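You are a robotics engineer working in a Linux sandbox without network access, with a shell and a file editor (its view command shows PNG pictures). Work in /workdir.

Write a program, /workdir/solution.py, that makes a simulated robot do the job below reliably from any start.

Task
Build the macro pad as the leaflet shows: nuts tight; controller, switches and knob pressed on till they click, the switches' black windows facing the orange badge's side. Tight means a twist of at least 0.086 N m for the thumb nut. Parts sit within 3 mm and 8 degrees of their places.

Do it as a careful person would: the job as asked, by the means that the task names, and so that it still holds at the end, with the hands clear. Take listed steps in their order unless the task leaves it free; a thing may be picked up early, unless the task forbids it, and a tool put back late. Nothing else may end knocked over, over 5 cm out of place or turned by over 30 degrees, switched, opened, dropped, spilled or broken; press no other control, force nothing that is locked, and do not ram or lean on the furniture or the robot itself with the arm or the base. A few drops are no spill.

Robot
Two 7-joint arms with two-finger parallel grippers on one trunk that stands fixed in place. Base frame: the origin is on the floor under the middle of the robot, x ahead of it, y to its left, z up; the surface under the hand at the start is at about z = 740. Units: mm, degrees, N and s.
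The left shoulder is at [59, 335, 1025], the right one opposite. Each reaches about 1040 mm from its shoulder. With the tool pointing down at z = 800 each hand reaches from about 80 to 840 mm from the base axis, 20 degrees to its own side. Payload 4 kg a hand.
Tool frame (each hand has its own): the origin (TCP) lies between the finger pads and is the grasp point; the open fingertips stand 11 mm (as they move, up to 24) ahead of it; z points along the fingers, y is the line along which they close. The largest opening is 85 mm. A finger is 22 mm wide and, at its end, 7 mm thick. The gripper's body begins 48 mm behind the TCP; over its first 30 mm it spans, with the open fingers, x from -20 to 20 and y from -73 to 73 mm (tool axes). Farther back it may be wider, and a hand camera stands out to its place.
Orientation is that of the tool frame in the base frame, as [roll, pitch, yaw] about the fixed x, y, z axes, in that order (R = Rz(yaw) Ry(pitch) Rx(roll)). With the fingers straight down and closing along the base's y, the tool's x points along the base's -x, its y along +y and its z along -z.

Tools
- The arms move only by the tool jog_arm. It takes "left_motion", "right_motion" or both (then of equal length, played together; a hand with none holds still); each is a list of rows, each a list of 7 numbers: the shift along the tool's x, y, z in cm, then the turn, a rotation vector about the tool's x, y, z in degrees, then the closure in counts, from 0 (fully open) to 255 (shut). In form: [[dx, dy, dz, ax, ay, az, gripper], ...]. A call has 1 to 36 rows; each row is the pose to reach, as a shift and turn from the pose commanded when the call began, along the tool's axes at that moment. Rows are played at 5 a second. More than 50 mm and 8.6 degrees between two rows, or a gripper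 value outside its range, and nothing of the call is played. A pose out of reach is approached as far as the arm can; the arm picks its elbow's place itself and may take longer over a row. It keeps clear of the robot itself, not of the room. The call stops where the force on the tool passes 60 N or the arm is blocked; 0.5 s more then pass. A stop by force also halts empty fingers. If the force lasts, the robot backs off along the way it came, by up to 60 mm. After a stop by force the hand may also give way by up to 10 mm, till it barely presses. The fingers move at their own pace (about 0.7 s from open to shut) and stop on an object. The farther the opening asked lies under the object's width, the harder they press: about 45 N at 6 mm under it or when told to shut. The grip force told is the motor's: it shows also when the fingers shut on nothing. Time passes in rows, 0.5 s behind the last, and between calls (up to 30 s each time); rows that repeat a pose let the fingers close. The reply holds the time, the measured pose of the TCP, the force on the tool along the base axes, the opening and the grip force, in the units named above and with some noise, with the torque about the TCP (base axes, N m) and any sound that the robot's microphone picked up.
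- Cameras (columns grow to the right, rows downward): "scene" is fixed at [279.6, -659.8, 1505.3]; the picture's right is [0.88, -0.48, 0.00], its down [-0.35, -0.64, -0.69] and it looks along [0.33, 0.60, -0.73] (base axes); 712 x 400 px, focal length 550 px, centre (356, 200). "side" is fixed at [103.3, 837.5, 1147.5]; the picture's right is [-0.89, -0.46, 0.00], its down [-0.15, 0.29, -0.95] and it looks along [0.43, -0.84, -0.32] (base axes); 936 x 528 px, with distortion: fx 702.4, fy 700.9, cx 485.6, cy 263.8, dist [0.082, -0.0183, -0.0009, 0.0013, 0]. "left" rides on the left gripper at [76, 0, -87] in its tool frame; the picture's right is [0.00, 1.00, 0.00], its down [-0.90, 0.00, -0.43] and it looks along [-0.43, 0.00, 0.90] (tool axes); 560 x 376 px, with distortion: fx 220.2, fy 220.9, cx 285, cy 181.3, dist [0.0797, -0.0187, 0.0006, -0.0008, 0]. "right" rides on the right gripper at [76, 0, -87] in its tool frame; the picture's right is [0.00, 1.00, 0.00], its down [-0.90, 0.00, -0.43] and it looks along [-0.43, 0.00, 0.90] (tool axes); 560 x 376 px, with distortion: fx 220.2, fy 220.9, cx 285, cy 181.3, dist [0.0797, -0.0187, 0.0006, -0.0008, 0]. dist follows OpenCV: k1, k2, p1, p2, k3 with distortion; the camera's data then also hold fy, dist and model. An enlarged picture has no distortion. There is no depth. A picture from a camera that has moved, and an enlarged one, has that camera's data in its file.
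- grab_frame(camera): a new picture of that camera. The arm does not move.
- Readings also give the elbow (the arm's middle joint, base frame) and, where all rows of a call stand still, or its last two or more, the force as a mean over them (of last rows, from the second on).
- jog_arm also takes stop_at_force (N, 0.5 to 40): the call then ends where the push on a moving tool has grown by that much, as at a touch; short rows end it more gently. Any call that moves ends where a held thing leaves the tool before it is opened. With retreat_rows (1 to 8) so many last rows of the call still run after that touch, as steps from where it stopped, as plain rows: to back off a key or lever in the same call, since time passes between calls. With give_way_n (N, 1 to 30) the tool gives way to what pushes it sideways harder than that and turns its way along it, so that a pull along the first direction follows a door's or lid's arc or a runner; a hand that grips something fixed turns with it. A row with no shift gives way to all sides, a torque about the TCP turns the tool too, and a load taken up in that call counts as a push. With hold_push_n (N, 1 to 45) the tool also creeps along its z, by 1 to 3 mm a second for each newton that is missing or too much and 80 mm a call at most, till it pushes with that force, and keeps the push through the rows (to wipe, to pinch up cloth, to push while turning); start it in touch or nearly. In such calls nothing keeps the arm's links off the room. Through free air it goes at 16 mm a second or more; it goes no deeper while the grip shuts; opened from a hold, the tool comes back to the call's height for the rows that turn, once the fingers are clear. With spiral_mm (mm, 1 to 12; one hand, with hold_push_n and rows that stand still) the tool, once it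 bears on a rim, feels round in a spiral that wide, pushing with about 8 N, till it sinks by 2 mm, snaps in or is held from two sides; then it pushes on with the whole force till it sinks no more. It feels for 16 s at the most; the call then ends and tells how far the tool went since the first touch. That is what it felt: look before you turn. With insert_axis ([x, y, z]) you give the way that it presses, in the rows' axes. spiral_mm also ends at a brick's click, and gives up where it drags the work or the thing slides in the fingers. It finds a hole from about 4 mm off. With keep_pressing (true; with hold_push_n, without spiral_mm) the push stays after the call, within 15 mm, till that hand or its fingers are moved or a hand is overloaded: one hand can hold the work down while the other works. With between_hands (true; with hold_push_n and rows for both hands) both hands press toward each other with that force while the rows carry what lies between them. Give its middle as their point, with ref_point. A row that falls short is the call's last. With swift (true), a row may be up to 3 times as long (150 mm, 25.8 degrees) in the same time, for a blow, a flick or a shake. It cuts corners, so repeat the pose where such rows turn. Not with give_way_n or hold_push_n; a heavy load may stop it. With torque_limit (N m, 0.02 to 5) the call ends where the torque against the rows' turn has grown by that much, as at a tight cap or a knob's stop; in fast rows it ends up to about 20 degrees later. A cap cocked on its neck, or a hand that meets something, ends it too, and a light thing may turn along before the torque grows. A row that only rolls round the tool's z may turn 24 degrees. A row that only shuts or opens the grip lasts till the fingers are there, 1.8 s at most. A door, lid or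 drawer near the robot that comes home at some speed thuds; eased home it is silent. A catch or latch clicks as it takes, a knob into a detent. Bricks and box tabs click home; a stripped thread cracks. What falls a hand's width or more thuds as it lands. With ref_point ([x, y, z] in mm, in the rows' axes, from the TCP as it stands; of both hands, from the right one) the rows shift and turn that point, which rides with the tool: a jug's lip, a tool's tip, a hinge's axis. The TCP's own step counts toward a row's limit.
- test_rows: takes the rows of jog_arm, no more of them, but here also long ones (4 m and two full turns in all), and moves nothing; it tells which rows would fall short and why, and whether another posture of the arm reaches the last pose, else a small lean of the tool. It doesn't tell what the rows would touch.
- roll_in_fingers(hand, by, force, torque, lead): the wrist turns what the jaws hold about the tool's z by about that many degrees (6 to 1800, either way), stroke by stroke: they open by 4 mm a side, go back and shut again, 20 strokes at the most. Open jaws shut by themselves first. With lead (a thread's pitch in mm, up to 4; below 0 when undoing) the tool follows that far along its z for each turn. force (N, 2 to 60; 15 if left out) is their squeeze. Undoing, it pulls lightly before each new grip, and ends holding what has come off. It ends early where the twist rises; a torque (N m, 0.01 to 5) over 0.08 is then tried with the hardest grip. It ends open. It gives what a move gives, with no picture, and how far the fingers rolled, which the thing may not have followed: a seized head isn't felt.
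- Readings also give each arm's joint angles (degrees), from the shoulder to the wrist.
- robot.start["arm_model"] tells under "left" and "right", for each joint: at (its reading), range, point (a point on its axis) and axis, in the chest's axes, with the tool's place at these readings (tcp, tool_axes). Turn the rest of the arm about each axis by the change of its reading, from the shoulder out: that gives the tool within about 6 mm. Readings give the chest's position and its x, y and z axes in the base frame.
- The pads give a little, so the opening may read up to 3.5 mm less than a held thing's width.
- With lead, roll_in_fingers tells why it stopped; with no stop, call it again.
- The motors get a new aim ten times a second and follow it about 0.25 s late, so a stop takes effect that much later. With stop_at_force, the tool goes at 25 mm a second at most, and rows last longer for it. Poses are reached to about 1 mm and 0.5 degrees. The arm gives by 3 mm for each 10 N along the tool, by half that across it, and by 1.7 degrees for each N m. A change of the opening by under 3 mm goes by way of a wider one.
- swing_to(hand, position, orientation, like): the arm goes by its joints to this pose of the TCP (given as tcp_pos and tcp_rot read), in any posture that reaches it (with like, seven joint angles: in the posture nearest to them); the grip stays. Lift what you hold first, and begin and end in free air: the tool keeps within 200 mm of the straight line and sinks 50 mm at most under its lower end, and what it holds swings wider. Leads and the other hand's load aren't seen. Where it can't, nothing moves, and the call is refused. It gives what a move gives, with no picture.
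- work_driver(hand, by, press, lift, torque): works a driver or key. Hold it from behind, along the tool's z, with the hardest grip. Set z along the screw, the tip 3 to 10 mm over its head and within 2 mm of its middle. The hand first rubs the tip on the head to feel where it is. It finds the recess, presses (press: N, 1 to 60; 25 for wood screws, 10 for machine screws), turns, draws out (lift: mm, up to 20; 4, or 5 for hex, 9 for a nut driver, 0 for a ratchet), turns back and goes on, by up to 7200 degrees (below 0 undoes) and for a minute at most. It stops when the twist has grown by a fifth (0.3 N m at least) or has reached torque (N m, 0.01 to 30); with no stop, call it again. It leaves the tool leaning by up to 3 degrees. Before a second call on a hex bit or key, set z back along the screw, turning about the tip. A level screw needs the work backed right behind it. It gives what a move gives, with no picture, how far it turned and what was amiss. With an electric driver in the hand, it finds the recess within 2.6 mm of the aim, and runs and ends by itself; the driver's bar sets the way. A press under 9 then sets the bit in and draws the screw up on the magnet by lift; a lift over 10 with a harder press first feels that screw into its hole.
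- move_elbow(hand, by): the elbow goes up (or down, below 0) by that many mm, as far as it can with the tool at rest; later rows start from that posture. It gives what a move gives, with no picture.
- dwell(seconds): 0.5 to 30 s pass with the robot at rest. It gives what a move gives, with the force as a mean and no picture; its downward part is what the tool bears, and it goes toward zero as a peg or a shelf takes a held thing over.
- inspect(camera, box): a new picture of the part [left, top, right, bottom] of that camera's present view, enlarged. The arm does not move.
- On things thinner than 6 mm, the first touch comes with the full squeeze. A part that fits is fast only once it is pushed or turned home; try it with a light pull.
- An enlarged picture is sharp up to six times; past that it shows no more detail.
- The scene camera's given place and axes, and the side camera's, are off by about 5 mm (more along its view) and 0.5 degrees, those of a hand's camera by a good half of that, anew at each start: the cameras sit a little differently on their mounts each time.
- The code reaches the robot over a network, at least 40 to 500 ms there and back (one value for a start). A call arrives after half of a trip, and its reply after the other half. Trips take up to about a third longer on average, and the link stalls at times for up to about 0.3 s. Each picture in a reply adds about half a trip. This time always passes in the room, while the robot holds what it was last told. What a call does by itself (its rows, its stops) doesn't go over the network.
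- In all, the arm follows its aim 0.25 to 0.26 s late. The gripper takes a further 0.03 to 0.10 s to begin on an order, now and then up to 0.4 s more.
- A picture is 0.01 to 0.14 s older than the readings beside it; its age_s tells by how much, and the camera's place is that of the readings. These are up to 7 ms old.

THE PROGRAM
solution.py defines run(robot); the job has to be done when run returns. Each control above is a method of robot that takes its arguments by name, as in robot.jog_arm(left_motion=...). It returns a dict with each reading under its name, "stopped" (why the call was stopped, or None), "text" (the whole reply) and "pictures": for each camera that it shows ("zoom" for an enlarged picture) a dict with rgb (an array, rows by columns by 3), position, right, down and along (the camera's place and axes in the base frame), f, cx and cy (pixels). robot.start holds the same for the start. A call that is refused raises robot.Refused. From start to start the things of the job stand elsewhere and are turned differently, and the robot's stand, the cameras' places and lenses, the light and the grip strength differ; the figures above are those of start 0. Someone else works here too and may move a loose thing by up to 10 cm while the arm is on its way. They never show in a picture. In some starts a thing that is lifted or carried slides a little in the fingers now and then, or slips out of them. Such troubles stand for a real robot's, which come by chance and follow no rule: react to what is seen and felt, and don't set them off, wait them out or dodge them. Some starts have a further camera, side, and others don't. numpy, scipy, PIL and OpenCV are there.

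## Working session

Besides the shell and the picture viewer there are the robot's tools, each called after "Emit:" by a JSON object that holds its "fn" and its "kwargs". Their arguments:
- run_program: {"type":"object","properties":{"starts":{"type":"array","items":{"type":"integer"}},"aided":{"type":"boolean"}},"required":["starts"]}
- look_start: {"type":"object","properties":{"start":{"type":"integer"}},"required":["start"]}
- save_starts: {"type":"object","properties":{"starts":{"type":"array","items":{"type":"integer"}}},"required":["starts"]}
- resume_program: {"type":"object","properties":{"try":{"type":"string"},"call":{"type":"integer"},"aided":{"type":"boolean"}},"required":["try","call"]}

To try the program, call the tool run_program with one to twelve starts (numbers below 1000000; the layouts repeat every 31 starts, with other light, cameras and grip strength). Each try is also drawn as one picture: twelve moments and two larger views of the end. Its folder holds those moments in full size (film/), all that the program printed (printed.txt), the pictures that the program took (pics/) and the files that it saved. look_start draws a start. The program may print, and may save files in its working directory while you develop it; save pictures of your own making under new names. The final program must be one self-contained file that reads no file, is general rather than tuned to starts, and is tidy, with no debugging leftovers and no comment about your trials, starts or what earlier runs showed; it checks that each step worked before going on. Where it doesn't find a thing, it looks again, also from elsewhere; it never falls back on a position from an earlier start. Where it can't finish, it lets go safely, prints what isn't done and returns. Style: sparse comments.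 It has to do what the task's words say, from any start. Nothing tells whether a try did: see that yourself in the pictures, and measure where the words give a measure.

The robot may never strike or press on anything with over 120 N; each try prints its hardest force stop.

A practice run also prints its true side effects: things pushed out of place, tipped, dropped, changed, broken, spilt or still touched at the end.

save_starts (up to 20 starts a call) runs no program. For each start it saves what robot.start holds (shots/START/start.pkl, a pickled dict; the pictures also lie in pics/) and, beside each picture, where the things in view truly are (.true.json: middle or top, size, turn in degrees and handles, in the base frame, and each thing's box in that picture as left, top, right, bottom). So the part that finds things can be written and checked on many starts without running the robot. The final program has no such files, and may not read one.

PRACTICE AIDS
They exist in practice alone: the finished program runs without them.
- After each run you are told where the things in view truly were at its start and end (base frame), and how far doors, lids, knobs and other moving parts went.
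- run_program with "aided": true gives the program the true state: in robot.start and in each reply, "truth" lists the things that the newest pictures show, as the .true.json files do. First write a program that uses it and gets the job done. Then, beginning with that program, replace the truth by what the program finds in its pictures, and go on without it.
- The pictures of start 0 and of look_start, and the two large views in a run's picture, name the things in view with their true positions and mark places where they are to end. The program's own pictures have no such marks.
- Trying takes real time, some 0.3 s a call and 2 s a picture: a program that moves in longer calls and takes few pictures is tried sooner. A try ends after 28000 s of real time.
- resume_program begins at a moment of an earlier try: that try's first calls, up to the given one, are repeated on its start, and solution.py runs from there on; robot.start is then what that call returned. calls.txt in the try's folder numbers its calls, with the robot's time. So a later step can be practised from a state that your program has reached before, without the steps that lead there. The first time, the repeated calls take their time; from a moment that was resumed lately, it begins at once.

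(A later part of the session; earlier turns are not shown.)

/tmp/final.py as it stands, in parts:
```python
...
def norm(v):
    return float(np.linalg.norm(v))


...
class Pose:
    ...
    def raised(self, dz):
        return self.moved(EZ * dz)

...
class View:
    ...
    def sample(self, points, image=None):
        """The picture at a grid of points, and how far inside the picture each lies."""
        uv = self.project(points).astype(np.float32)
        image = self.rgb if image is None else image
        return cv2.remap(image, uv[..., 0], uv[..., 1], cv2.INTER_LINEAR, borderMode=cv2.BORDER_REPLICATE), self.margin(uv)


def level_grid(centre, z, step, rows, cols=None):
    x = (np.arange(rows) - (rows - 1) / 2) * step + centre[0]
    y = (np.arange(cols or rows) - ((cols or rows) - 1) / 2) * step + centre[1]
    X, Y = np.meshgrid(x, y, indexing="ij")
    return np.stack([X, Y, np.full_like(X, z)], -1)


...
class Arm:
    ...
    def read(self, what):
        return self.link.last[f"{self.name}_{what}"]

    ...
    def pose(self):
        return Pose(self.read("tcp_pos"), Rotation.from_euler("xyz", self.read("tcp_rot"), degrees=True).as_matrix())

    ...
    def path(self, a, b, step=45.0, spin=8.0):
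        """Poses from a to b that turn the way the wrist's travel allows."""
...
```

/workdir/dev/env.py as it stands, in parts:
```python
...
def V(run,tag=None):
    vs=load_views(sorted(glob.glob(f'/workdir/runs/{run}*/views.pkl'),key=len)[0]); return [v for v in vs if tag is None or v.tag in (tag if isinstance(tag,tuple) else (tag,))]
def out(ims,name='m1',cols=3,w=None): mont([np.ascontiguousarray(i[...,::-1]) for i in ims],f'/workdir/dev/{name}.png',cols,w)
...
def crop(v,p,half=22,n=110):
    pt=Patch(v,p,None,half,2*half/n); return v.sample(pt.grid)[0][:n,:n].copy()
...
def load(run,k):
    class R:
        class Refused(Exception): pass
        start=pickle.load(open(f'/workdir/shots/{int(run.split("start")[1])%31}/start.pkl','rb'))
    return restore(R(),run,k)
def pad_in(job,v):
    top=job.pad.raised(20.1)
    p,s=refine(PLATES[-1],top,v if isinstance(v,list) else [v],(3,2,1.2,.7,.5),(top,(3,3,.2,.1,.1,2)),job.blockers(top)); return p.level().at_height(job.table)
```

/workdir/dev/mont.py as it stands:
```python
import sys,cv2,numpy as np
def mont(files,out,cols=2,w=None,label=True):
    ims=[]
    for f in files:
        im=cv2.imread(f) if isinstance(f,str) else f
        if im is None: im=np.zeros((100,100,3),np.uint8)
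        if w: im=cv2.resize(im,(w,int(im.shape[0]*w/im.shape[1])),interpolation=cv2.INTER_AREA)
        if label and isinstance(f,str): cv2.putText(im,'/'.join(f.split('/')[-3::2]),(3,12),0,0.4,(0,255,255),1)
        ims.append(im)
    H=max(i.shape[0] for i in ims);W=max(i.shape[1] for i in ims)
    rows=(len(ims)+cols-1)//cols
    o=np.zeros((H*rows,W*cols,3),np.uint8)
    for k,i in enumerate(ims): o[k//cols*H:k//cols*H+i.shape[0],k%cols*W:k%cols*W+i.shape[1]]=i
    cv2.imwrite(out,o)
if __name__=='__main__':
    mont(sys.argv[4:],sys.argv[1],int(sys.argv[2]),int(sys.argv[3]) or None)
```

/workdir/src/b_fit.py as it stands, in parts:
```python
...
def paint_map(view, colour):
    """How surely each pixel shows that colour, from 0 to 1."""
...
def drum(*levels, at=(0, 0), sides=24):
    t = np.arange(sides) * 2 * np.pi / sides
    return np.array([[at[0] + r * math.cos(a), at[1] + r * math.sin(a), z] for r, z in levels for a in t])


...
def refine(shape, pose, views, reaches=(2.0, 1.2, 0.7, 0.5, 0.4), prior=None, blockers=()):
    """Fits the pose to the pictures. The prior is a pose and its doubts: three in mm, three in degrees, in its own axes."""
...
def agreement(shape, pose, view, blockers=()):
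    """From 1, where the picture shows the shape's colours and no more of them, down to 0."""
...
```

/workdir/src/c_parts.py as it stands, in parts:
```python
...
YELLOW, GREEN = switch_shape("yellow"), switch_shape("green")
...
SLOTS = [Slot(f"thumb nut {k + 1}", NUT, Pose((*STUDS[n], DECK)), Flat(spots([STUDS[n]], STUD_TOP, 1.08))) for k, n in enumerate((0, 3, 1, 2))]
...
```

```bash
cd /workdir; for s in 41 2 7 12; do echo "=== $s"; awk '/STEP 10/{f=1} f' runs/036_start$s/printed.txt | grep -v "stroke\|marks\|twist" | cut -c1-210 | sed 's/np.float64//g' | head -90 | grep -n "STEP\|TROUBLE\|SINK\|examined\|stray\|pressed\|SOUND\|took" | cut -c1-190 | head -48; done
```

```text
=== 41
1:[210 254s] STEP 10 thumb nut 1 call 210
2:[214 258s] examined [629.81  45.55 749.8 ] [((0.89), 'thumb nut')] <[630.13  45.36 740.16] tilt 0.1 yaw -1.2> views 81
4:[217 264s] took False -0.27 opening 15.7 force 43.1 off [-0.09 -0.69  0.57]
7:[226 274s] TEST SINK thumb nut 1
9:[226 274s] TROUBLE test sink
11:[253 301s] stray [-82.55  19.85  27.6 ] {'thumb nut': (5.61)}
12:[257 305s] examined [577.38  86.55 767.4 ] [((0.85), 'thumb nut')] <[575.34  86.93 766.18] tilt 5.2 yaw 122.2> views 100
15:[280 421s] STEP 11 thumb nut 2 call 280
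16:[285 430s] examined [658.24 -37.55 749.8 ] [((0.94), 'thumb nut')] <[658.3  -37.9  739.72] tilt 0.2 yaw -3.0> views 102
18:[290 438s] took False 0.13 opening 16.0 force 37.5 off [ 0.25 -0.69 -0.03]
24:[322 553s] STEP 12 thumb nut 3 call 322
25:[322 553s] STEP 13 thumb nut 4 call 322
26:[322 553s] STEP 14 controller call 322
27:[328 566s] examined [661.23 114.17 749.8 ] [((0.98), 'controller')] <[661.58 114.45 739.54] tilt 0.2 yaw 161.5> views 106
29:[332 573s] took False -0.19 opening 18.0 force 42.5 off [ 0.01 -0.97  0.1 ]
32:[341 582s] TEST SINK controller
34:[341 582s] TROUBLE test sink
36:[368 610s] stray [-61.2    7.15  27.  ] {'controller': 2.0}
37:[372 614s] examined [553.5   79.56 766.8 ] [((0.9), 'controller')] <[551.98  79.91 762.38] tilt 0.1 yaw -131.5> views 125
38:[375 624s]    SOUND heard: snap
39:[376 624s] pressed with the fingertips -0.6 1
40:[376 624s] STEP 15 green switch 1 call 376
41:[380 628s] examined [529.18 -93.24 749.8 ] [((0.91), 'green switch')] <[528.17 -90.93 748.71] tilt 0.0 yaw -115.1> views 127
43:[386 638s] took False 0.27 opening 11.2 force 18.0 off [-0.26  0.18 -0.27]
46:[398 649s] TEST SINK green switch 1
48:[398 649s] TROUBLE test sink
50:[429 680s] examined [488.88 -81.32 749.8 ] [((0.94), 'green switch')] <[489.21 -81.06 747.28] tilt 0.0 yaw 172.8> views 146
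52:[432 685s] took False -0.13 opening 11.6 force 11.8 off [-0.3   0.89 -0.07]
55:[434 688s] TROUBLE the green switch slipped out of the fingers
57:[461 713s] stray [-31.57  17.81  27.6 ] {'green switch': (3.93)}
58:[465 717s] examined [541.59  50.22 767.4 ] [((0.8), 'green switch')] <[541.87  53.26 768.59] tilt 109.1 yaw 61.0> views 163
60:[469 726s] took False 0.53 opening 15.6 force 43.7 off [ 0.38  0.38 -0.83]
62:[478 739s] examined [529.43 194.88 749.8 ] [((0.9), 'green switch')] <[530.02 195.5  747.23] tilt 28.9 yaw 57.7> views 165
64:[481 746s] took False 0.06 opening 11.7 force 17.7 off [ 0.11  0.51 -0.13]
67:[488 756s]    SOUND heard: snap
68:[493 762s] pressed 8 [ 0.3   0.58 14.6 ] [-0.1  0.6  1.4]
69:[500 769s] pressed 8 [-0.19  0.48 14.6 ] [ 0.7 -0.4  1.4]
72:[511 778s] pressed 8 [ 0.02  0.22 16.29] [ 0.  -0.8  1.3]
75:[513 781s] TROUBLE the green switch slipped out of the fingers
77:[541 810s] stray [-30.82   8.67  27.6 ] {'green switch': (0.77)}
78:[545 814s] examined [534.25  55.94 767.4 ] [((0.85), 'green switch')] <[539.46  60.98 766.26] tilt 115.4 yaw 134.2> views 186
80:[548 821s] took False 0.2 opening 12.4 force 27.2 off [-0.18 -0.27 -2.74]
82:[557 834s] examined [607.08 -10.33 749.8 ] [((0.79), 'green switch'), ((0.79), 'yellow switch')] <[607.22 -10.05 748.06] tilt 137.7 yaw -32.4> views 188
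84:[562 845s] took False -0.53 opening 15.6 force 43.8 off [-0.34 -0.08  0.53]
86:[571 856s] examined [595.29 -10.19 749.8 ] [((0.86), 'green switch'), ((0.15), 'yellow switch')] <[595.62  -9.8  747.05] tilt 109.6 yaw -46.8> views 190
88:[574 863s] took False -0.94 opening 15.5 force 43.6 off [-0.44  0.13  0.47]
90:[583 877s] examined [596.77  -8.07 749.8 ] [((0.9), 'green switch')] <[596.25  -9.1  747.72] tilt 28.7 yaw -28.2> views 192
=== 2
1:[256 319s] STEP 10 thumb nut 1 call 256
2:[260 323s] examined [468.27 -37.23 749.7 ] [((0.91), 'thumb nut')] <[468.69 -37.2  740.48] tilt 0.2 yaw 3.7> views 85
4:[266 331s] took False 0.13 opening 15.6 force 29.6 off [-0.41 -1.   -0.03]
7:[278 344s] TEST SINK thumb nut 1
9:[278 344s] TROUBLE test sink
11:[305 370s] stray [-81.91  19.74  27.6 ] {'thumb nut': (6.64)}
12:[309 374s] examined [550.52  89.9  767.3 ] [((0.88), 'thumb nut')] <[549.57  90.88 766.08] tilt 5.8 yaw 91.9> views 104
15:[332 495s] STEP 11 thumb nut 2 call 332
16:[336 499s] examined [381.3   15.07 749.7 ] [((0.91), 'thumb nut')] <[381.1   15.42 740.59] tilt 0.1 yaw 2.7> views 106
18:[339 504s] took False 0.33 opening 15.7 force 35.8 off [ 0.64 -0.06 -0.73]
26:[376 624s] STEP 12 thumb nut 3 call 376
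27:[376 624s] STEP 13 thumb nut 4 call 376
28:[376 624s] STEP 14 controller call 376
29:[380 628s] examined [617.66  45.96 749.7 ] [((0.98), 'controller')] <[617.35  45.83 740.47] tilt 0.1 yaw 71.9> views 110
31:[384 636s] took False -0.19 opening 17.9 force 30.2 off [0.21 0.11 0.29]
34:[396 650s] TEST SINK controller
36:[396 650s] TROUBLE test sink
38:[424 682s] stray [-61.2    7.15  27.  ] {'controller': 2.0}
39:[428 686s] examined [529.84 102.73 766.7 ] [((0.96), 'controller')] <[529.46 103.5  762.72] tilt 0.2 yaw 179.5> views 129
40:[431 693s]    SOUND heard: snap
41:[432 694s] pressed with the fingertips -0.4 1
42:[432 694s] STEP 15 green switch 1 call 432
43:[436 698s] examined [449.54 -86.7  749.7 ] [((0.95), 'green switch')] <[449.93 -86.39 748.16] tilt 0.1 yaw 99.5> views 131
45:[441 705s] took False 0.17 opening 12.3 force 11.5 off [-0.3  -0.53  0.33]
48:[453 718s] TEST SINK green switch 1
50:[453 718s] TROUBLE test sink
52:[485 754s] examined [ 450.09 -189.46  749.7 ] [((0.93), 'green switch')] <[ 450.32 -189.47  747.75] tilt 0.0 yaw -141.7> views 150
54:[491 765s] took False -0.43 opening 11.9 force 11.3 off [-0.61  0.58  0.33]
57:[501 777s]    SOUND heard: snap | stopped in row 9 (right hand): the force on the tool changed by as much as was asked; the commanded pose now lies on the row's line, as far along as the 
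58:[501 777s] pressed 8 [-0.42  0.28  0.36] [0.4 0.5 0.2]
59:[503 779s] STEP 16 green switch 2 call 503
60:[503 779s] STEP 17 yellow switch 1 call 503
61:[503 779s] STEP 18 yellow switch 2 call 503
62:[503 779s] STEP 19 yellow switch 3 call 503
63:[503 779s] STEP 20 yellow switch 4 call 503
64:[503 779s] STEP 21 yellow switch 5 call 503
65:[503 779s] STEP 22 yellow switch 6 call 503
66:[503 779s] STEP 23 yellow switch 7 call 503
67:[503 779s] STEP 24 yellow switch 8 call 503
68:[503 779s] STEP 25 knob call 503
69:[507 783s] examined [641.47 -35.32 749.7 ] [((0.91), 'knob')] <[641.2  -35.52 739.54] tilt 0.1 yaw 7.4> views 154
71:[510 790s] took False -0.51 opening 17.7 force 34.0 off [-0.47  0.64 -0.29]
74:[522 803s] TEST SINK knob
76:[522 803s] TROUBLE test sink
78:[549 830s] stray [72.14 16.18 27.6 ] {'knob': (11.35)}
79:[553 834s] examined [396.61  95.05 767.3 ] [((0.66), 'knob')] <[396.95  95.55 777.76] tilt 180.0 yaw -43.8> views 173
80:[557 840s] examined [396.61  95.05 767.3 ] [((0.9), 'knob')] <[397.15 103.91 770.35] tilt 91.2 yaw -4.3> views 175
82:[561 848s] took False -0.39 opening 17.2 force 35.0 off [-0.36 -0.78  0.39]
=== 7
1:[377 656s] STEP 10 thumb nut 1 call 377
2:[381 661s] examined [ 355.69 -105.88  749.9 ] [((0.91), 'thumb nut')] <[ 356.19 -105.91  740.13] tilt 0.1 yaw 3.1> views 129
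4:[385 670s] took False -0.17 opening 15.7 force 35.1 off [-0.45 -0.24  0.27]
7:[397 687s] TEST SINK thumb nut 1
9:[397 687s] TROUBLE test sink
11:[424 723s] stray [-82.46  19.18  27.6 ] {'thumb nut': (8.6)}
12:[428 729s] examined [354.04  48.69 767.5 ] [((0.9), 'thumb nut')] <[354.93  49.16 764.99] tilt 0.2 yaw 1.9> views 148
15:[451 848s] STEP 11 thumb nut 2 call 451
16:[455 853s] examined [501.22 120.45 749.9 ] [((0.9), 'thumb nut')] <[501.77 120.13 740.53] tilt 4.4 yaw -103.4> views 150
18:[459 862s] took False 0.33 opening 15.5 force 37.3 off [-0.05 -0.07 -0.13]
24:[491 990s] STEP 12 thumb nut 3 call 491
25:[491 990s] STEP 13 thumb nut 4 call 491
26:[491 990s] STEP 14 controller call 491
27:[495 996s] examined [434.99  -5.51 749.9 ] [((0.98), 'controller')] <[434.65  -5.58 739.45] tilt 0.0 yaw 154.9> views 154
29:[498 1004s] took False 0.2 opening 17.9 force 31.8 off [-0.36  0.91 -0.11]
32:[510 1021s] TEST SINK controller
34:[510 1021s] TROUBLE test sink
36:[537 1057s] stray [-61.2    7.15  27.  ] {'controller': 2.0}
37:[537 1057s] stray [-73.05  16.59  27.6 ] {'controller': (0.79)}
38:[541 1063s] examined [374.5   61.95 766.9 ] [((0.91), 'controller')] <[375.16  61.58 762.37] tilt 0.1 yaw 61.9> views 173
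39:[544 1070s]    SOUND heard: snap
40:[545 1071s] pressed with the fingertips -0.7 1
41:[545 1071s] STEP 15 green switch 1 call 545
42:[549 1076s] examined [479.85  73.99 749.9 ] [((0.91), 'green switch')] <[479.24  74.   747.63] tilt 0.0 yaw -34.9> views 175
44:[553 1087s] took False -0.03 opening 11.4 force 6.2 off [-0.5  -0.28 -0.07]
47:[562 1101s] TEST SINK green switch 1
49:[562 1101s] TROUBLE test sink
51:[595 1153s] examined [ 642.74 -159.26  749.9 ] [((0.87), 'green switch')] <[ 642.94 -159.34  752.59] tilt 0.1 yaw 6.1> views 194
53:[599 1166s] took False -0.07 opening 11.7 force 8.9 off [-0.67  0.19  0.27]
56:[605 1175s]    SOUND heard: snap
57:[606 1177s] pressed 8 [ 0.17  0.36 14.97] [ 0.2 -0.6  1. ]
58:[613 1186s] pressed 8 [ 0.83  0.11 14.57] [-1.1 -0.2  2. ]
61:[624 1201s] pressed 8 [ 0.82 -0.01 14.78] [-0.1  0.3  0. ]
62:[627 1206s]    SOUND heard: pop
63:[631 1212s]    SOUND heard: snap | stopped in row 6 (right hand): the force on the tool changed by as much as was asked; the commanded pose now lies on the row's line, as far along as the
64:[631 1212s] pressed 8 [ 3.86  1.17 11.98] [-0.5 -1.7  1.1]
65:[633 1214s] STEP 16 green switch 2 call 633
66:[633 1214s] STEP 17 yellow switch 1 call 633
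67:[633 1214s] STEP 18 yellow switch 2 call 633
68:[633 1214s] STEP 19 yellow switch 3 call 633
69:[633 1214s] STEP 20 yellow switch 4 call 633
70:[633 1214s] STEP 21 yellow switch 5 call 633
71:[633 1214s] STEP 22 yellow switch 6 call 633
72:[633 1214s] STEP 23 yellow switch 7 call 633
73:[633 1214s] STEP 24 yellow switch 8 call 633
74:[633 1214s] STEP 25 knob call 633
75:[637 1221s] examined [ 750.01 -197.01  749.9 ] [((0.94), 'knob')] <[ 750.18 -197.08  739.99] tilt 0.0 yaw -2.7> views 200
77:[643 1234s] took False -2.21 opening 17.6 force 34.8 off [0.42 5.26 2.21]
=== 12
1:[202 277s] STEP 10 thumb nut 1 call 202
2:[206 282s] examined [ 378.06 -118.18  749.7 ] [((0.91), 'thumb nut')] <[ 378.38 -117.97  740.21] tilt 0.2 yaw 1.6> views 68
4:[210 288s] took False -0.17 opening 15.8 force 29.9 off [ 0.35  0.6  -0.23]
7:[218 298s] TEST SINK thumb nut 1
9:[218 298s] TROUBLE test sink
11:[245 326s] stray [-82.55  19.59  27.6 ] {'thumb nut': (8.04)}
12:[249 331s] examined [384.93  88.31 767.3 ] [((0.91), 'thumb nut')] <[385.99  88.07 765.61] tilt 0.2 yaw -3.8> views 87
15:[272 442s] STEP 11 thumb nut 2 call 272
16:[277 451s] examined [ 760.66 -150.77  749.7 ] [((0.91), 'thumb nut')] <[ 759.6  -150.78  740.91] tilt 4.8 yaw 96.4> views 89
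18:[281 459s] took False -0.3 opening 15.9 force 34.6 off [-1.14  0.95 -0.47]
20:[290 472s] examined [ 406.03 -157.4   749.7 ] [((0.92), 'thumb nut')] <[ 405.27 -156.97  740.55] tilt 4.7 yaw -34.6> views 91
22:[293 478s] took False -0.47 opening 15.7 force 34.0 off [-0.71  0.24  0.37]
34:[338 616s] STEP 12 thumb nut 3 call 338
35:[338 616s] STEP 13 thumb nut 4 call 338
36:[338 616s] STEP 14 controller call 338
37:[343 626s] examined [635.52  84.47 749.7 ] [((0.95), 'controller')] <[635.55  84.08 740.72] tilt 0.1 yaw -153.7> views 97
39:[349 637s] took False -0.59 opening 8.4 force 0.1 off [ 0.18 -1.8  -0.4 ]
41:[351 639s] TROUBLE the fingers did not get the controller
43:[382 673s] examined [694.21 136.62 749.7 ] [((0.94), 'controller')] <[694.04 136.44 740.83] tilt 0.1 yaw -154.2> views 114
45:[386 681s] took False 0.5 opening 18.1 force 30.2 off [ 0.08 -0.02 -0.61]
48:[395 694s] TEST SINK controller
50:[395 694s] TROUBLE test sink
52:[423 727s] stray [-61.2    7.15  27.  ] {'controller': 2.0}
53:[427 731s] examined [404.92  78.82 766.7 ] [((0.83), 'controller')] <[405.2   78.08 762.6 ] tilt 0.0 yaw -2.5> views 133
54:[430 740s]    SOUND heard: snap
55:[431 741s] pressed with the fingertips -0.4 1
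56:[431 741s] STEP 15 green switch 1 call 431
57:[435 745s] examined [ 463.79 -160.12  749.7 ] [((0.93), 'green switch')] <[ 463.85 -159.77  748.69] tilt 0.1 yaw -41.3> views 135
59:[439 752s] took False 0.07 opening 12.0 force 6.6 off [ 0.12 -0.84 -0.07]
62:[451 765s] TEST SINK green switch 1
64:[451 765s] TROUBLE test sink
66:[483 803s] examined [ 697.82 -170.84  749.7 ] [((0.92), 'green switch')] <[ 697.99 -171.01  751.66] tilt 0.1 yaw -168.6> views 154
68:[486 811s] took False 0.16 opening 11.7 force 5.4 off [ 0.05 -0.2  -0.66]
71:[493 822s]    SOUND heard: snap
72:[498 828s] pressed 8 [-0.47 -0.28 13.86] [-0.3  0.1  1.3]
73:[501 832s] pressed 8 [-0.26  0.22 13.66] [-0.1  0.4  1.3]
76:[512 842s] pressed 8 [ 0.05  0.27 13.57] [-0.1 -1.2  0.5]
77:[519 850s] pressed 8 [ 0.76  0.44 13.37] [-0.8 -0.7  0.6]
80:[530 861s] pressed 8 [ 0.66 -0.77 14.38] [0.4 0.4 0.6]
81:[537 869s] pressed 8 [ 0.41  0.74 16.08] [-0.6 -0.5  2.2]
83:[538 870s] TROUBLE the green switch 1 did not go into its place
85:[570 907s] examined [ 461.4  -312.57  749.7 ] [((0.42), 'green switch'), ((0.42), 'yellow switch')] <[ 468.69 -313.83  750.32] tilt 150.5 yaw 53.3> views 177
86:[574 914s] examined [ 461.51 -474.44  749.7 ] [((0.47), 'green switch'), ((0.47), 'yellow switch')] <[ 465.86 -474.72  755.39] tilt 153.1 yaw 119.1> views 179
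87:[578 921s] examined [471.05 -15.81 749.7 ] [((1.0), 'yellow switch'), ((0.33), 'green switch')] <[471.2  -15.89 748.11] tilt 0.1 yaw 106.1> views 181
88:[582 925s] examined [428.56 -40.63 749.7 ] [((0.99), 'yellow switch'), ((0.34), 'green switch')] <[428.74 -40.56 747.62] tilt 0.0 yaw 136.2> views 183
89:[586 930s] examined [430.01 -98.42 749.7 ] [((0.98), 'yellow switch'), ((0.34), 'green switch')] <[430.25 -98.32 748.24] tilt 0.0 yaw 2.7> views 185
90:[590 935s] examined [599.19   2.8  749.7 ] [((0.99), 'yellow switch'), ((0.34), 'green switch')] <[599.42   2.88 747.67] tilt 0.0 yaw -42.5> views 187
```

```bash
cd /workdir && sed -n '/^def paint_map/,/^def /p;/^def light_map/,/^def /p;/^def agreement/,/^def /p;/^def recognise/,/^def /p;/^PAINTS/,/^$/p' src/b_fit.py; cat > /tmp/t.py <<'E'
exec(open('/workdir/dev/env.py').read())
ims=[]
for s in (41,2,7,12):
    run=f'036_start{s}'; job=load(run,15); vs=V(run)
    n0={41:127,2:131,7:175,12:135}[s]
    fp=[v for v in vs if v.n>n0 and v.tag.startswith('peek<') and 'examine' not in v.tag][:3]
    pad=pad_in(job,fp)
    for slot in SLOTS[5:8]:
        at=pad@slot.pose
        v=min(fp,key=lambda v:norm(v.pos-at.p))
        ims.append(crop(v,at.p,22,220))
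        g=at(level_grid((0,1),6.2,0.7,13,11))
        c=v.sample(g)[0].reshape(-1,3)
        print(s,slot.name,v.tag,np.median(c,0),'green',v.sample(g,paint_map(v,'green'))[0].mean().round(2),'board',v.sample(g,paint_map(v,'board'))[0].mean().round(2),'agree',round(agreement(GREEN,at.raised(1),v),2), 'fit',round(refine(GREEN,at.raised(1),fp,(1.5,1,.6,.4),(at.raised(1),(1,1,1.5,3,3,2)))[1],2))
out(ims,cols=6)
E
python3 /tmp/t.py
```

```text
def paint_map(view, colour):
    """How surely each pixel shows that colour, from 0 to 1."""
    if colour not in view.cache:
        rgb = blur(view.rgb.astype(np.float32), 0.6)
        if colour == "blue":
            excess = np.log(rgb + 12) @ np.float32([-0.5, -0.5, 1]) - 0.09
            paint = np.clip(1.2 * excess / np.maximum(cv2.dilate(excess, np.ones((21, 21), np.uint8)), 0.16), 0, 1)
        else:
            hue = cv2.cvtColor(rgb, cv2.COLOR_RGB2HSV)[..., 0] / 2
            top = rgb.max(2)
            vivid = (top - rgb.min(2)) / (top + 12)
            middle, width = HUES[colour]
            paint = np.clip((vivid - 0.22) / 0.16, 0, 1) * np.clip(2 - np.abs(wrap(hue - middle, 180)) / width, 0, 1)
        view.cache[colour] = (np.maximum(paint, glare_map(view)) if colour == "brass" else paint).astype(np.float32)
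    return view.cache[colour]


def pixels_per_mm(view):
def light_map(view):
    if "light" not in view.cache:
        view.cache["light"] = np.log(blur(view.rgb.astype(np.float32).mean(2), 0.6) + 12)
    return view.cache["light"]


def edge_map(view):
def agreement(shape, pose, view, blockers=()):
    """From 1, where the picture shows the shape's colours and no more of them, down to 0."""
    patch = Patch(view, pose(shape.middle), shape.colour, shape.radius + 5, 0.4, blockers)
    back = pose.inv()
    shade = shape.cast(back(view.pos), back(patch.grid.reshape(-1, 3)))[0].reshape(patch.free.shape)
    inside = np.isin(shade, (PAINT, DARK, BRIGHT, FACE)) & patch.free
    halo = grow(shade != AIR, 4) & ~grow(shade != AIR, 1) & patch.free
    right = np.choose(shade, [0, patch.paint, np.maximum(patch.dark, 0.4 - patch.paint), patch.bright, 0, 0, patch.paint])
    return float((right[inside].sum() - patch.paint[halo].sum()) / max(inside.sum(), 100))


def attitudes(shape, upright):
def recognise(shape, point, views, table, upright):
    """The pose of such a part near the point, from a view from above and a slanted one, and its merit."""
    above, aslant = (Patch(view, point, shape.colour, shape.radius + more, 0.6) for view, more in zip(views, (8, 20)))
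    tried = []
    for R in attitudes(shape, upright):
        first, middle = above.best(shape, R)
        heights = table + ((shape.middle - shape.corners) @ R[2]).max() + np.arange(-1.5, 36, 0.7)
        ray = middle - views[0].pos
        second, middle = aslant.best_of(shape, R, views[0].pos + ray * ((heights - views[0].pos[2]) / ray[2])[:, None])
        tried.append((first + second, Pose(middle - R @ shape.middle, R)))
    starts = []
    for _, pose in sorted(tried, key=lambda t: -t[0]):
        if len(starts) < 5 and all(angle(pose.R[:, 2], other.R[:, 2]) > 22 for other in starts):
            starts.append(pose)

    def polish(poses, reaches):
        poses = [refine(shape, pose, views, reaches, (pose, (9, 9, 9, 0.5, 0.5, 30)) if upright else None)[0] for pose in poses]
        sunk = [max(table - 1.5 - pose(shape.corners)[:, 2].min(), 0) for pose in poses]
        return sorted(((merit(shape, pose, views) - 0.03 * depth, pose) for pose, depth in zip(poses, sunk)), key=lambda t: -t[0])

    rough = polish(starts, (2.0, 1.5, 1.0, 0.6))
    fine = polish([alike for _, pose in rough[:2] for alike in variants(shape, pose)], (1.5, 1.0, 0.6, 0.4))
    score, pose = max(fine, key=lambda fit: fit[0] + 0.12 * recess_evidence(shape, fit[1], views))
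    return pose, score


def identify(shapes, point, views, table):
41 green switch 1 peek<view_along [107. 147. 113.] green 0.3 board 0.3 agree 0.55 fit 0.76
41 green switch 2 peek<view_along [42. 68. 49.] green 0.41 board 0.4 agree 0.35 fit 0.36
41 yellow switch 1 peek<view_along [54. 80. 64.] green 0.27 board 0.27 agree 0.25 fit 0.35
2 green switch 1 peek<view_along [28. 50. 36.] green 0.49 board 0.49 agree 0.45 fit 0.46
2 green switch 2 peek<view_along [36. 60. 45.] green 0.4 board 0.39 agree 0.38 fit 0.45
2 yellow switch 1 peek<view_along [29. 49. 36.] green 0.44 board 0.42 agree 0.42 fit 0.38
7 green switch 1 peek<view_along [61. 97. 66.] green 0.83 board 0.83 agree 0.82 fit 0.86
7 green switch 2 peek<view_along [28. 50. 38.] green 0.53 board 0.53 agree 0.37 fit 0.33
7 yellow switch 1 peek<view_along [35. 58. 45.] green 0.37 board 0.37 agree 0.29 fit 0.31
12 green switch 1 peek<view_along [ 56. 108.  65.] green 1.0 board 1.0 agree 0.92 fit 0.79
12 green switch 2 peek<view_along [52. 85. 64.] green 0.45 board 0.44 agree 0.4 fit 0.35
12 yellow switch 1 peek<view_along [33. 58. 44.] green 0.48 board 0.48 agree 0.36 fit 0.37
```

View /workdir/dev/m1.png

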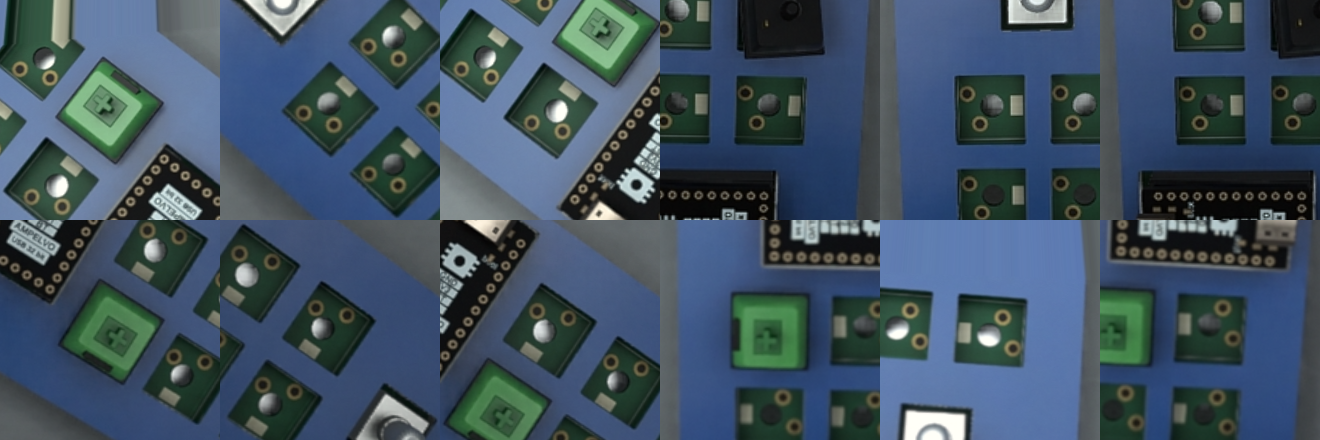

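```bash
cd /workdir && sed -n '/^def spots/,/^class Sheet/p;/^def edge_gaps/,/^def best_fit/p' src/b_fit.py; sed -n '/def board_offset/,/def reach_beside/p' src/g_job.py; cat > /tmp/t.py <<'E'
exec(open('/workdir/dev/env.py').read())
ims=[]
for s in (41,2,7,12):
    run=f'036_start{s}'; job=load(run,15); vs=V(run)
    n0={41:127,2:131,7:175,12:135}[s]
    fp=[v for v in vs if v.n>n0 and v.tag.startswith('peek<') and 'examine' not in v.tag][:3]
    pad=pad_in(job,fp)
    at=pad@SLOTS[9].pose
    v=min(fp,key=lambda v:norm(v.pos-at.p))
    im=v.sample(at(level_grid((0,0),-5,0.05,321)))[0].copy()
    for k in range(0,321,40): im[k,::4]=255; im[::4,k]=255
    ims.append(im)
out(ims,cols=4)
E
python3 /tmp/t.py
```

```text
def spots(places, z, radius, sides=16):
    """Marks for round spots that are brighter than their surroundings."""
    return [(*p, z, *n, BY_LIGHT, 0) for x, y in places for p, n in ring(x, y, radius, sides)]


class Sheet(Flat):
def edge_gaps(shape, pose, view, reach, blockers=()):
    """For each visible edge point: how far off the picture shows the edge, and how clearly."""
    at, across, cue = shape.outline(pose.inv()(view.pos))
    at, across = pose(at), across @ pose.R.T
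    keep = unblocked(view, at, blockers)
    at, across, cue = at[keep], across[keep], cue[keep]
    if not len(at):
        return at, across, np.zeros(0), np.zeros(0)
    pixel = norm(pose(shape.middle) - view.pos) / view.f[0]
    step = max(0.5 * pixel, reach / 14)
    span = max(1, int(round(1.3 * pixel / step)))
    n = int(math.ceil(max(reach, 1.5 * pixel) / step)) + span + 1
    s = np.arange(-n, n + 1) * step
    profile = view.sample(at[:, None] + across[:, None] * s[:, None], layers(view, shape.colour))[0]
    drop = profile[:, :-2 * span] - profile[:, 2 * span:]
    s = s[span:-span]
    cue = cue[:, None]
    shift = np.abs(drop[..., 2])
    clear = np.where(cue == BY_COLOUR, drop[..., 0] / 0.35, np.where(cue == BY_LIGHT, drop[..., 1], np.abs(drop[..., 1])) / 0.16)
    clear = np.maximum(clear, 0)
    sharp = np.where(cue == BY_COLOUR, np.minimum(clear, 1) * (0.5 + shift + 0.3 * clear), np.sqrt(clear * (shift + 0.02)))
    best = (sharp / (sharp + 2.0) * np.exp(-0.5 * (s / (1.2 * s[-1])) ** 2))[:, 1:-1].argmax(1) + 1
    rows = np.arange(len(at))
    low, mid, high = (sharp[rows, best + k] for k in (-1, 0, 1))
    gap = s[best] + step * np.clip(0.5 * (high - low) / np.maximum(2 * mid - low - high, 1e-6), -1, 1)
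    return at, across, gap, np.minimum(clear[rows, best], 1)


def refine(shape, pose, views, reaches=(2.0, 1.2, 0.7, 0.5, 0.4), prior=None, blockers=()):
    """Fits the pose to the pictures. The prior is a pose and its doubts: three in mm, three in degrees, in its own axes."""
    score = 0.0
    for reach in reaches:
        found = [edge_gaps(shape, pose, view, reach, blockers) for view in views]
        at, across, gap, clear = (np.concatenate(part) for part in zip(*found))
        if len(at) < 10:
            return pose, 0.0
        pixel = np.concatenate([np.full(len(f[0]), norm(pose.p - v.pos) / v.f[0]) for f, v in zip(found, views)])
        pivot = pose(shape.middle)
        J = np.c_[across, np.cross(at - pivot, across) * math.pi / 180]
        H0, g0 = np.diag(1 / vec(4, 4, 4, 15, 15, 15) ** 2), np.zeros(6)
        if prior is not None:
            A = np.kron(np.eye(2), prior[0].R.T) / np.asarray(prior[1], float)[:, None]
            H0 = H0 + A.T @ A
            g0 = A.T @ A @ np.r_[prior[0](shape.middle) - pivot, rotvec(prior[0].R @ pose.R.T)]
        x = np.zeros(6)
        for scale in (reach, reach / 2, reach / 4, reach / 4):
            w = clear / (1 + ((gap - J @ x) / np.maximum(scale, 0.6 * pixel)) ** 2) ** 2 / (0.25 + pixel) ** 2
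            x = np.linalg.solve(J.T @ (J * w[:, None]) + H0, J.T @ (w * gap) + g0)
        R = turn(x[3:]) @ pose.R
        pose = Pose(pivot + x[:3] - R @ shape.middle, R)
        score = float(np.mean(clear * np.exp(-0.5 * ((gap - J @ x) / (0.12 + 0.7 * pixel)) ** 2)))
    return pose, score


def best_fit(fits):
    def board_offset(self):
        """How far the circuit board lies off under the outermost cut-outs of the switch plate."""
        views = self.find_pad()
        top = self.pad.raised(PLATES[-1].seat)
        top = refine(PLATES[-1], top, views, (1.5, 0.8, 0.5), (top, (2, 2, 0.1, 0.1, 0.1, 1)))[0].level().at_height(self.table)
        starts = [top @ Pose((x, y, 0)) for x, y in product((0, -0.9, 0.9), repeat=2)]
        board = best_fit(refine(BOARD_MARKS, q, views, (0.8, 0.5), (q, (1, 1, 0.05, 0.02, 0.02, 0.5))) for q in starts)[0]
        note("board", top.inv() @ board, "studs", top.inv() @ self.pad)
        ends = np.array([(-45, 0, 0), (45, 0, 0)])
        return (top.inv() @ board)(ends) - ends

    def reach_beside(self, places, tips, opening):
```

View /workdir/dev/m1.png

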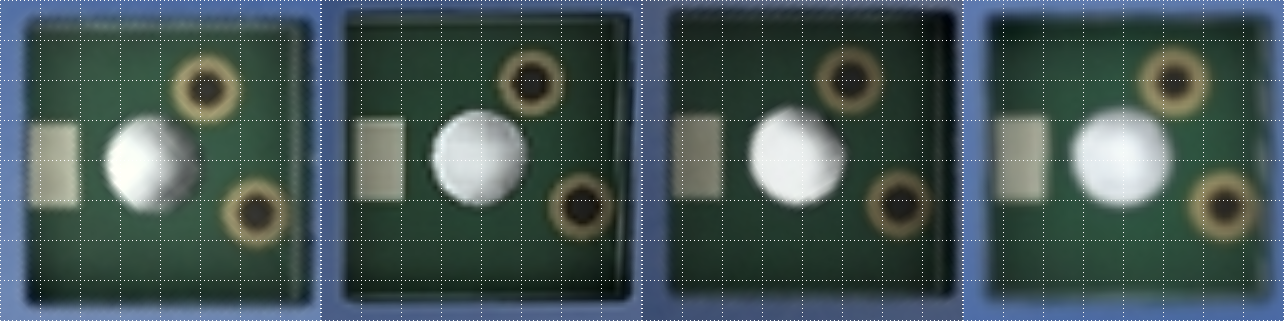

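```bash
cd /workdir && cat > /tmp/t.py <<'E'
exec(open('/workdir/dev/env.py').read())
import re
def ring_contrast(views,pad,key):
    best=0
    for view,(x,y) in product(views,((-3.81,2.54),(2.54,5.08))):
        middles=pad(level_grid(np.add(key,(x,y)),16.6,0.3,7))
        red,inside=view.sample(middles[:,:,None].reshape(-1,1,3)+np.vstack([[0,0,0],drum((1.3,0),sides=12),drum((2.3,0),sides=12)]))
        if inside.min()<1: continue
        red=np.log(red[...,0]+12.)
        best=max(best,(np.percentile(red[:,1:13],25,axis=1)-np.maximum(red[:,0],np.median(red[:,13:],1))).max())
    return best
E,C=[],[]
for run in sorted(glob.glob('/workdir/runs/03[3-6]_start*')):
    run=os.path.basename(run); vs=V(run)
    ks=sorted(int(re.findall(r'\d+',os.path.basename(f))[0]) for f in glob.glob(f'/workdir/runs/{run}/state_*.pkl'))
    ns={k:pickle.load(open(f'/workdir/runs/{run}/state_{k}.pkl','rb'))[-1] for k in ks}
    for k in ks:
        if k<9 or k==26: continue
        fp=[v for v in vs if ns[k]<=v.n<ns.get(k+1,1e9) and v.tag=='peek<view_along']
        if not fp: continue
        job=load(run,k)
        for i in range(0,min(len(fp),6),3):
            f=fp[i:i+3]; pad=pad_in(job,f)
            e=[round(ring_contrast(f,pad,s.pose.p[:2]),2) for s in SLOTS[5:15] if s not in job.mounted]
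            c=[round(ring_contrast(f,pad,s.pose.p[:2]),2) for s in SLOTS[5:15] if s in job.mounted]
            print(run,k,'open',np.array(e),'mounted',max(c,default=0),flush=True)
E
timeout 560 python3 /tmp/t.py
```

```text
033_start14 9 open [1.06 1.02 1.04 1.02 1.03 0.98 1.02 1.01 1.03 1.02] mounted 0Traceback (most recent call last):
  File "/tmp/t.py", line 14, in <module>
    run=os.path.basename(run); vs=V(run)
                                  ~^^^^^
  File "<string>", line 6, in V
IndexError: list index out of range
```

```bash
cd /workdir && sed -i "s#glob.glob('/workdir/runs/03\[3-6\]_start\*')):#[os.path.dirname(f) for f in glob.glob('/workdir/runs/03[0-6]_start*/views.pkl')]):#" /tmp/t.py && timeout 560 python3 /tmp/t.py; df -h /workdir | tail -1
```

```text
032_start0 9 open [1.07 1.03 1.04 1.05 1.07 1.06 0.98 1.08 1.03 0.97] mounted 0
032_start0 10 open [1.05 1.02 1.08 1.03 1.15 1.08 0.97 1.11 1.06 0.98] mounted 0
032_start4 9 open [0.91 0.96 0.89 0.93 0.87 0.92 0.89 0.87 0.87 0.95] mounted 0
032_start4 13 open [0.83 0.97 0.87 0.9  0.86 0.87 0.88 0.85 0.83 0.91] mounted 0
033_start14 9 open [1.06 1.02 1.04 1.02 1.03 0.98 1.02 1.01 1.03 1.02] mounted 0
033_start6 9 open [0.91 0.89 0.9  0.86 0.98 0.94 0.87 0.94 0.91 0.89] mounted 0
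033_start6 23 open [0.96 0.88] mounted 0.02
033_start6 23 open [0.86 0.86] mounted 0.01
034_start32 9 open [0.9  0.81 0.78 0.77 0.72 0.92 0.76 0.73 0.95 0.89] mounted 0
034_start32 15 open [0.81 0.84 0.84 0.78 0.74 0.91 0.78 0.73 0.9  0.84] mounted 0
034_start32 20 open [0.94 0.79 0.71 0.91 0.82] mounted 0.05
034_start32 24 open [0.82] mounted 0.02
034_start32 24 open [0.83] mounted 0.03
034_start33 9 open [0.95 0.89 0.96 0.91 0.86 0.88 0.91 0.89 0.91 0.89] mounted 0
034_start33 15 open [0.96 0.9  0.94 0.87 0.89 0.88 0.91 0.88 0.9  0.9 ] mounted 0
034_start33 23 open [0.91 0.9 ] mounted 0.01
034_start43 9 open [0.74 0.84 0.75 0.79 0.76 0.75 0.76 0.72 0.7  0.8 ] mounted 0
034_start43 11 open [0.75 0.83 0.76 0.76 0.7  0.72 0.78 0.7  0.7  0.82] mounted 0
034_start43 16 open [0.85 0.73 0.75 0.75 0.72 0.76 0.7  0.72 0.81] mounted 0
034_start43 16 open [0.85 0.73 0.78 0.73 0.74 0.75 0.72 0.72 0.79] mounted 0
034_start43 24 open [0.78] mounted 0.0
034_start43 24 open [0.83] mounted 0.01
035_start36 9 open [0.97 0.8  0.89 0.78 0.71 0.87 0.73 0.76 0.98 0.87] mounted 0
035_start36 10 open [0.96 0.83 0.9  0.75 0.69 0.91 0.75 0.74 0.95 0.87] mounted 0
035_start36 12 open [0.87 0.85 0.88 0.88 1.06 0.92 0.88 1.03 0.91 0.83] mounted 0
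035_start36 12 open [0.93 0.87 0.92 0.86 1.07 1.03 0.88 1.05 0.99 0.89] mounted 0
035_start36 16 open [0.89 0.9  0.87 0.75 0.92 0.89 0.78 0.94 0.92] mounted 0.02
035_start41 9 open [0.97 0.98 1.03 0.93 1.01 1.01 1.08 1.06 1.03 0.89] mounted 0
035_start41 12 open [0.98 0.95 0.95 0.92 1.07 0.98 0.88 1.08 0.95 0.92] mounted 0
035_start41 12 open [1.02 1.01 1.02 1.07 1.08 1.02 0.95 1.03 1.01 0.99] mounted 0
035_start41 13 open [0.96 0.96 1.   0.96 1.03 1.   1.09 1.1  0.96 0.93] mounted 0
035_start41 14 open [1.   0.97 1.03 0.91 1.01 0.96 1.08 1.1  0.99 0.94] mounted 0
035_start41 14 open [0.98 0.94 1.02 0.95 1.02 1.   1.11 1.11 1.04 0.95] mounted 0
035_start44 9 open [0.69 0.76 0.73 0.79 0.77 0.75 0.86 0.91 0.73 0.73] mounted 0
035_start44 12 open [0.71 0.88 0.78 0.83 0.89 0.83 0.76 0.88 0.75 0.78] mounted 0
035_start44 12 open [0.66 0.75 0.72 0.66 0.63 0.68 0.72 0.62 0.67 0.75] mounted 0
035_start44 14 open [0.67 0.79 0.74 0.82 0.79 0.74 0.95 0.94 0.72 0.73] mounted 0
035_start8 9 open [1.07 0.99 1.03 0.96 0.88 0.97 0.98 0.88 0.96 1.  ] mounted 0
035_start8 12 open [0.97 0.96 1.01 0.99 1.12 1.06 0.93 1.09 1.   0.94] mounted 0
035_start8 12 open [0.84 0.98 1.05 0.98 0.89 0.9  0.95 0.86 0.85 0.97] mounted 0
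035_start8 20 open [0.98 0.92 0.85 0.99 1.  ] mounted 0.03
036_start12 9 open [0.91 0.95 0.88 0.87 0.84 0.85 0.9  0.84 0.85 0.92] mounted 0
036_start12 10 open [0.85 0.96 0.89 0.88 0.89 0.85 0.87 0.87 0.86 0.92] mounted 0
036_start12 14 open [0.83 0.96 0.86 0.91 0.9  0.83 0.92 0.86 0.87 0.94] mounted 0
036_start12 14 open [0.84 0.94 0.86 0.9  0.88 0.86 0.86 0.89 0.83 0.92] mounted 0
036_start12 15 open [0.   0.93 0.87 0.92 0.88 0.88 0.89 0.87 0.83 0.88] mounted 0
036_start12 15 open [0.   0.96 0.03 0.9  0.88 0.87 0.88 0.86 0.85 0.9 ] mounted 0
036_start2 9 open [0.97 0.89 0.95 0.89 0.84 0.93 0.92 0.86 1.01 0.89] mounted 0
036_start2 10 open [0.99 0.94 0.98 0.85 0.9  0.99 0.89 0.87 0.99 0.94] mounted 0
036_start2 14 open [1.03 0.88 1.   0.92 0.87 0.88 1.   0.93 0.93 0.9 ] mounted 0
036_start2 15 open [0.98 0.88 1.05 0.89 0.9  1.   0.   0.93 1.02 0.91] mounted 0
036_start2 25 open [0.93 0.97 0.88 0.87 0.98 0.   0.92 1.03 0.97] mounted 0.05
036_start41 9 open [0.98 0.99 0.98 0.96 1.04 1.02 1.1  1.1  0.97 0.97] mounted 0
036_start41 10 open [1.01 0.94 1.03 0.93 1.02 1.01 1.11 1.08 1.01 0.91] mounted 0
036_start41 14 open [1.04 0.98 1.07 0.92 1.05 1.   1.1  1.08 1.   0.93] mounted 0
036_start41 15 open [0.   0.95 1.04 0.93 1.01 1.02 1.08 1.07 1.03 0.9 ] mounted 0
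036_start41 15 open [0.   1.   0.54 0.84 1.02 1.01 1.07 1.11 1.   0.96] mounted 0
036_start7 9 open [0.87 0.89 0.8  0.84 0.89 0.79 0.84 0.88 0.98 0.88] mounted 0
036_start7 10 open [0.8  0.86 0.77 0.84 0.89 0.73 0.82 0.78 0.93 0.79] mounted 0
036_start7 14 open [0.87 0.89 0.85 0.81 0.89 0.78 0.83 0.91 0.99 0.88] mounted 0
036_start7 15 open [0.   0.85 0.81 0.83 0.89 0.77 0.8  0.91 1.01 0.86] mounted 0
036_start7 25 open [0.85 0.88 0.81 0.84 0.79 0.68 0.87 0.93 0.82] mounted 0.02
/dev/vda        252G  5.6G   76G   7% /
```

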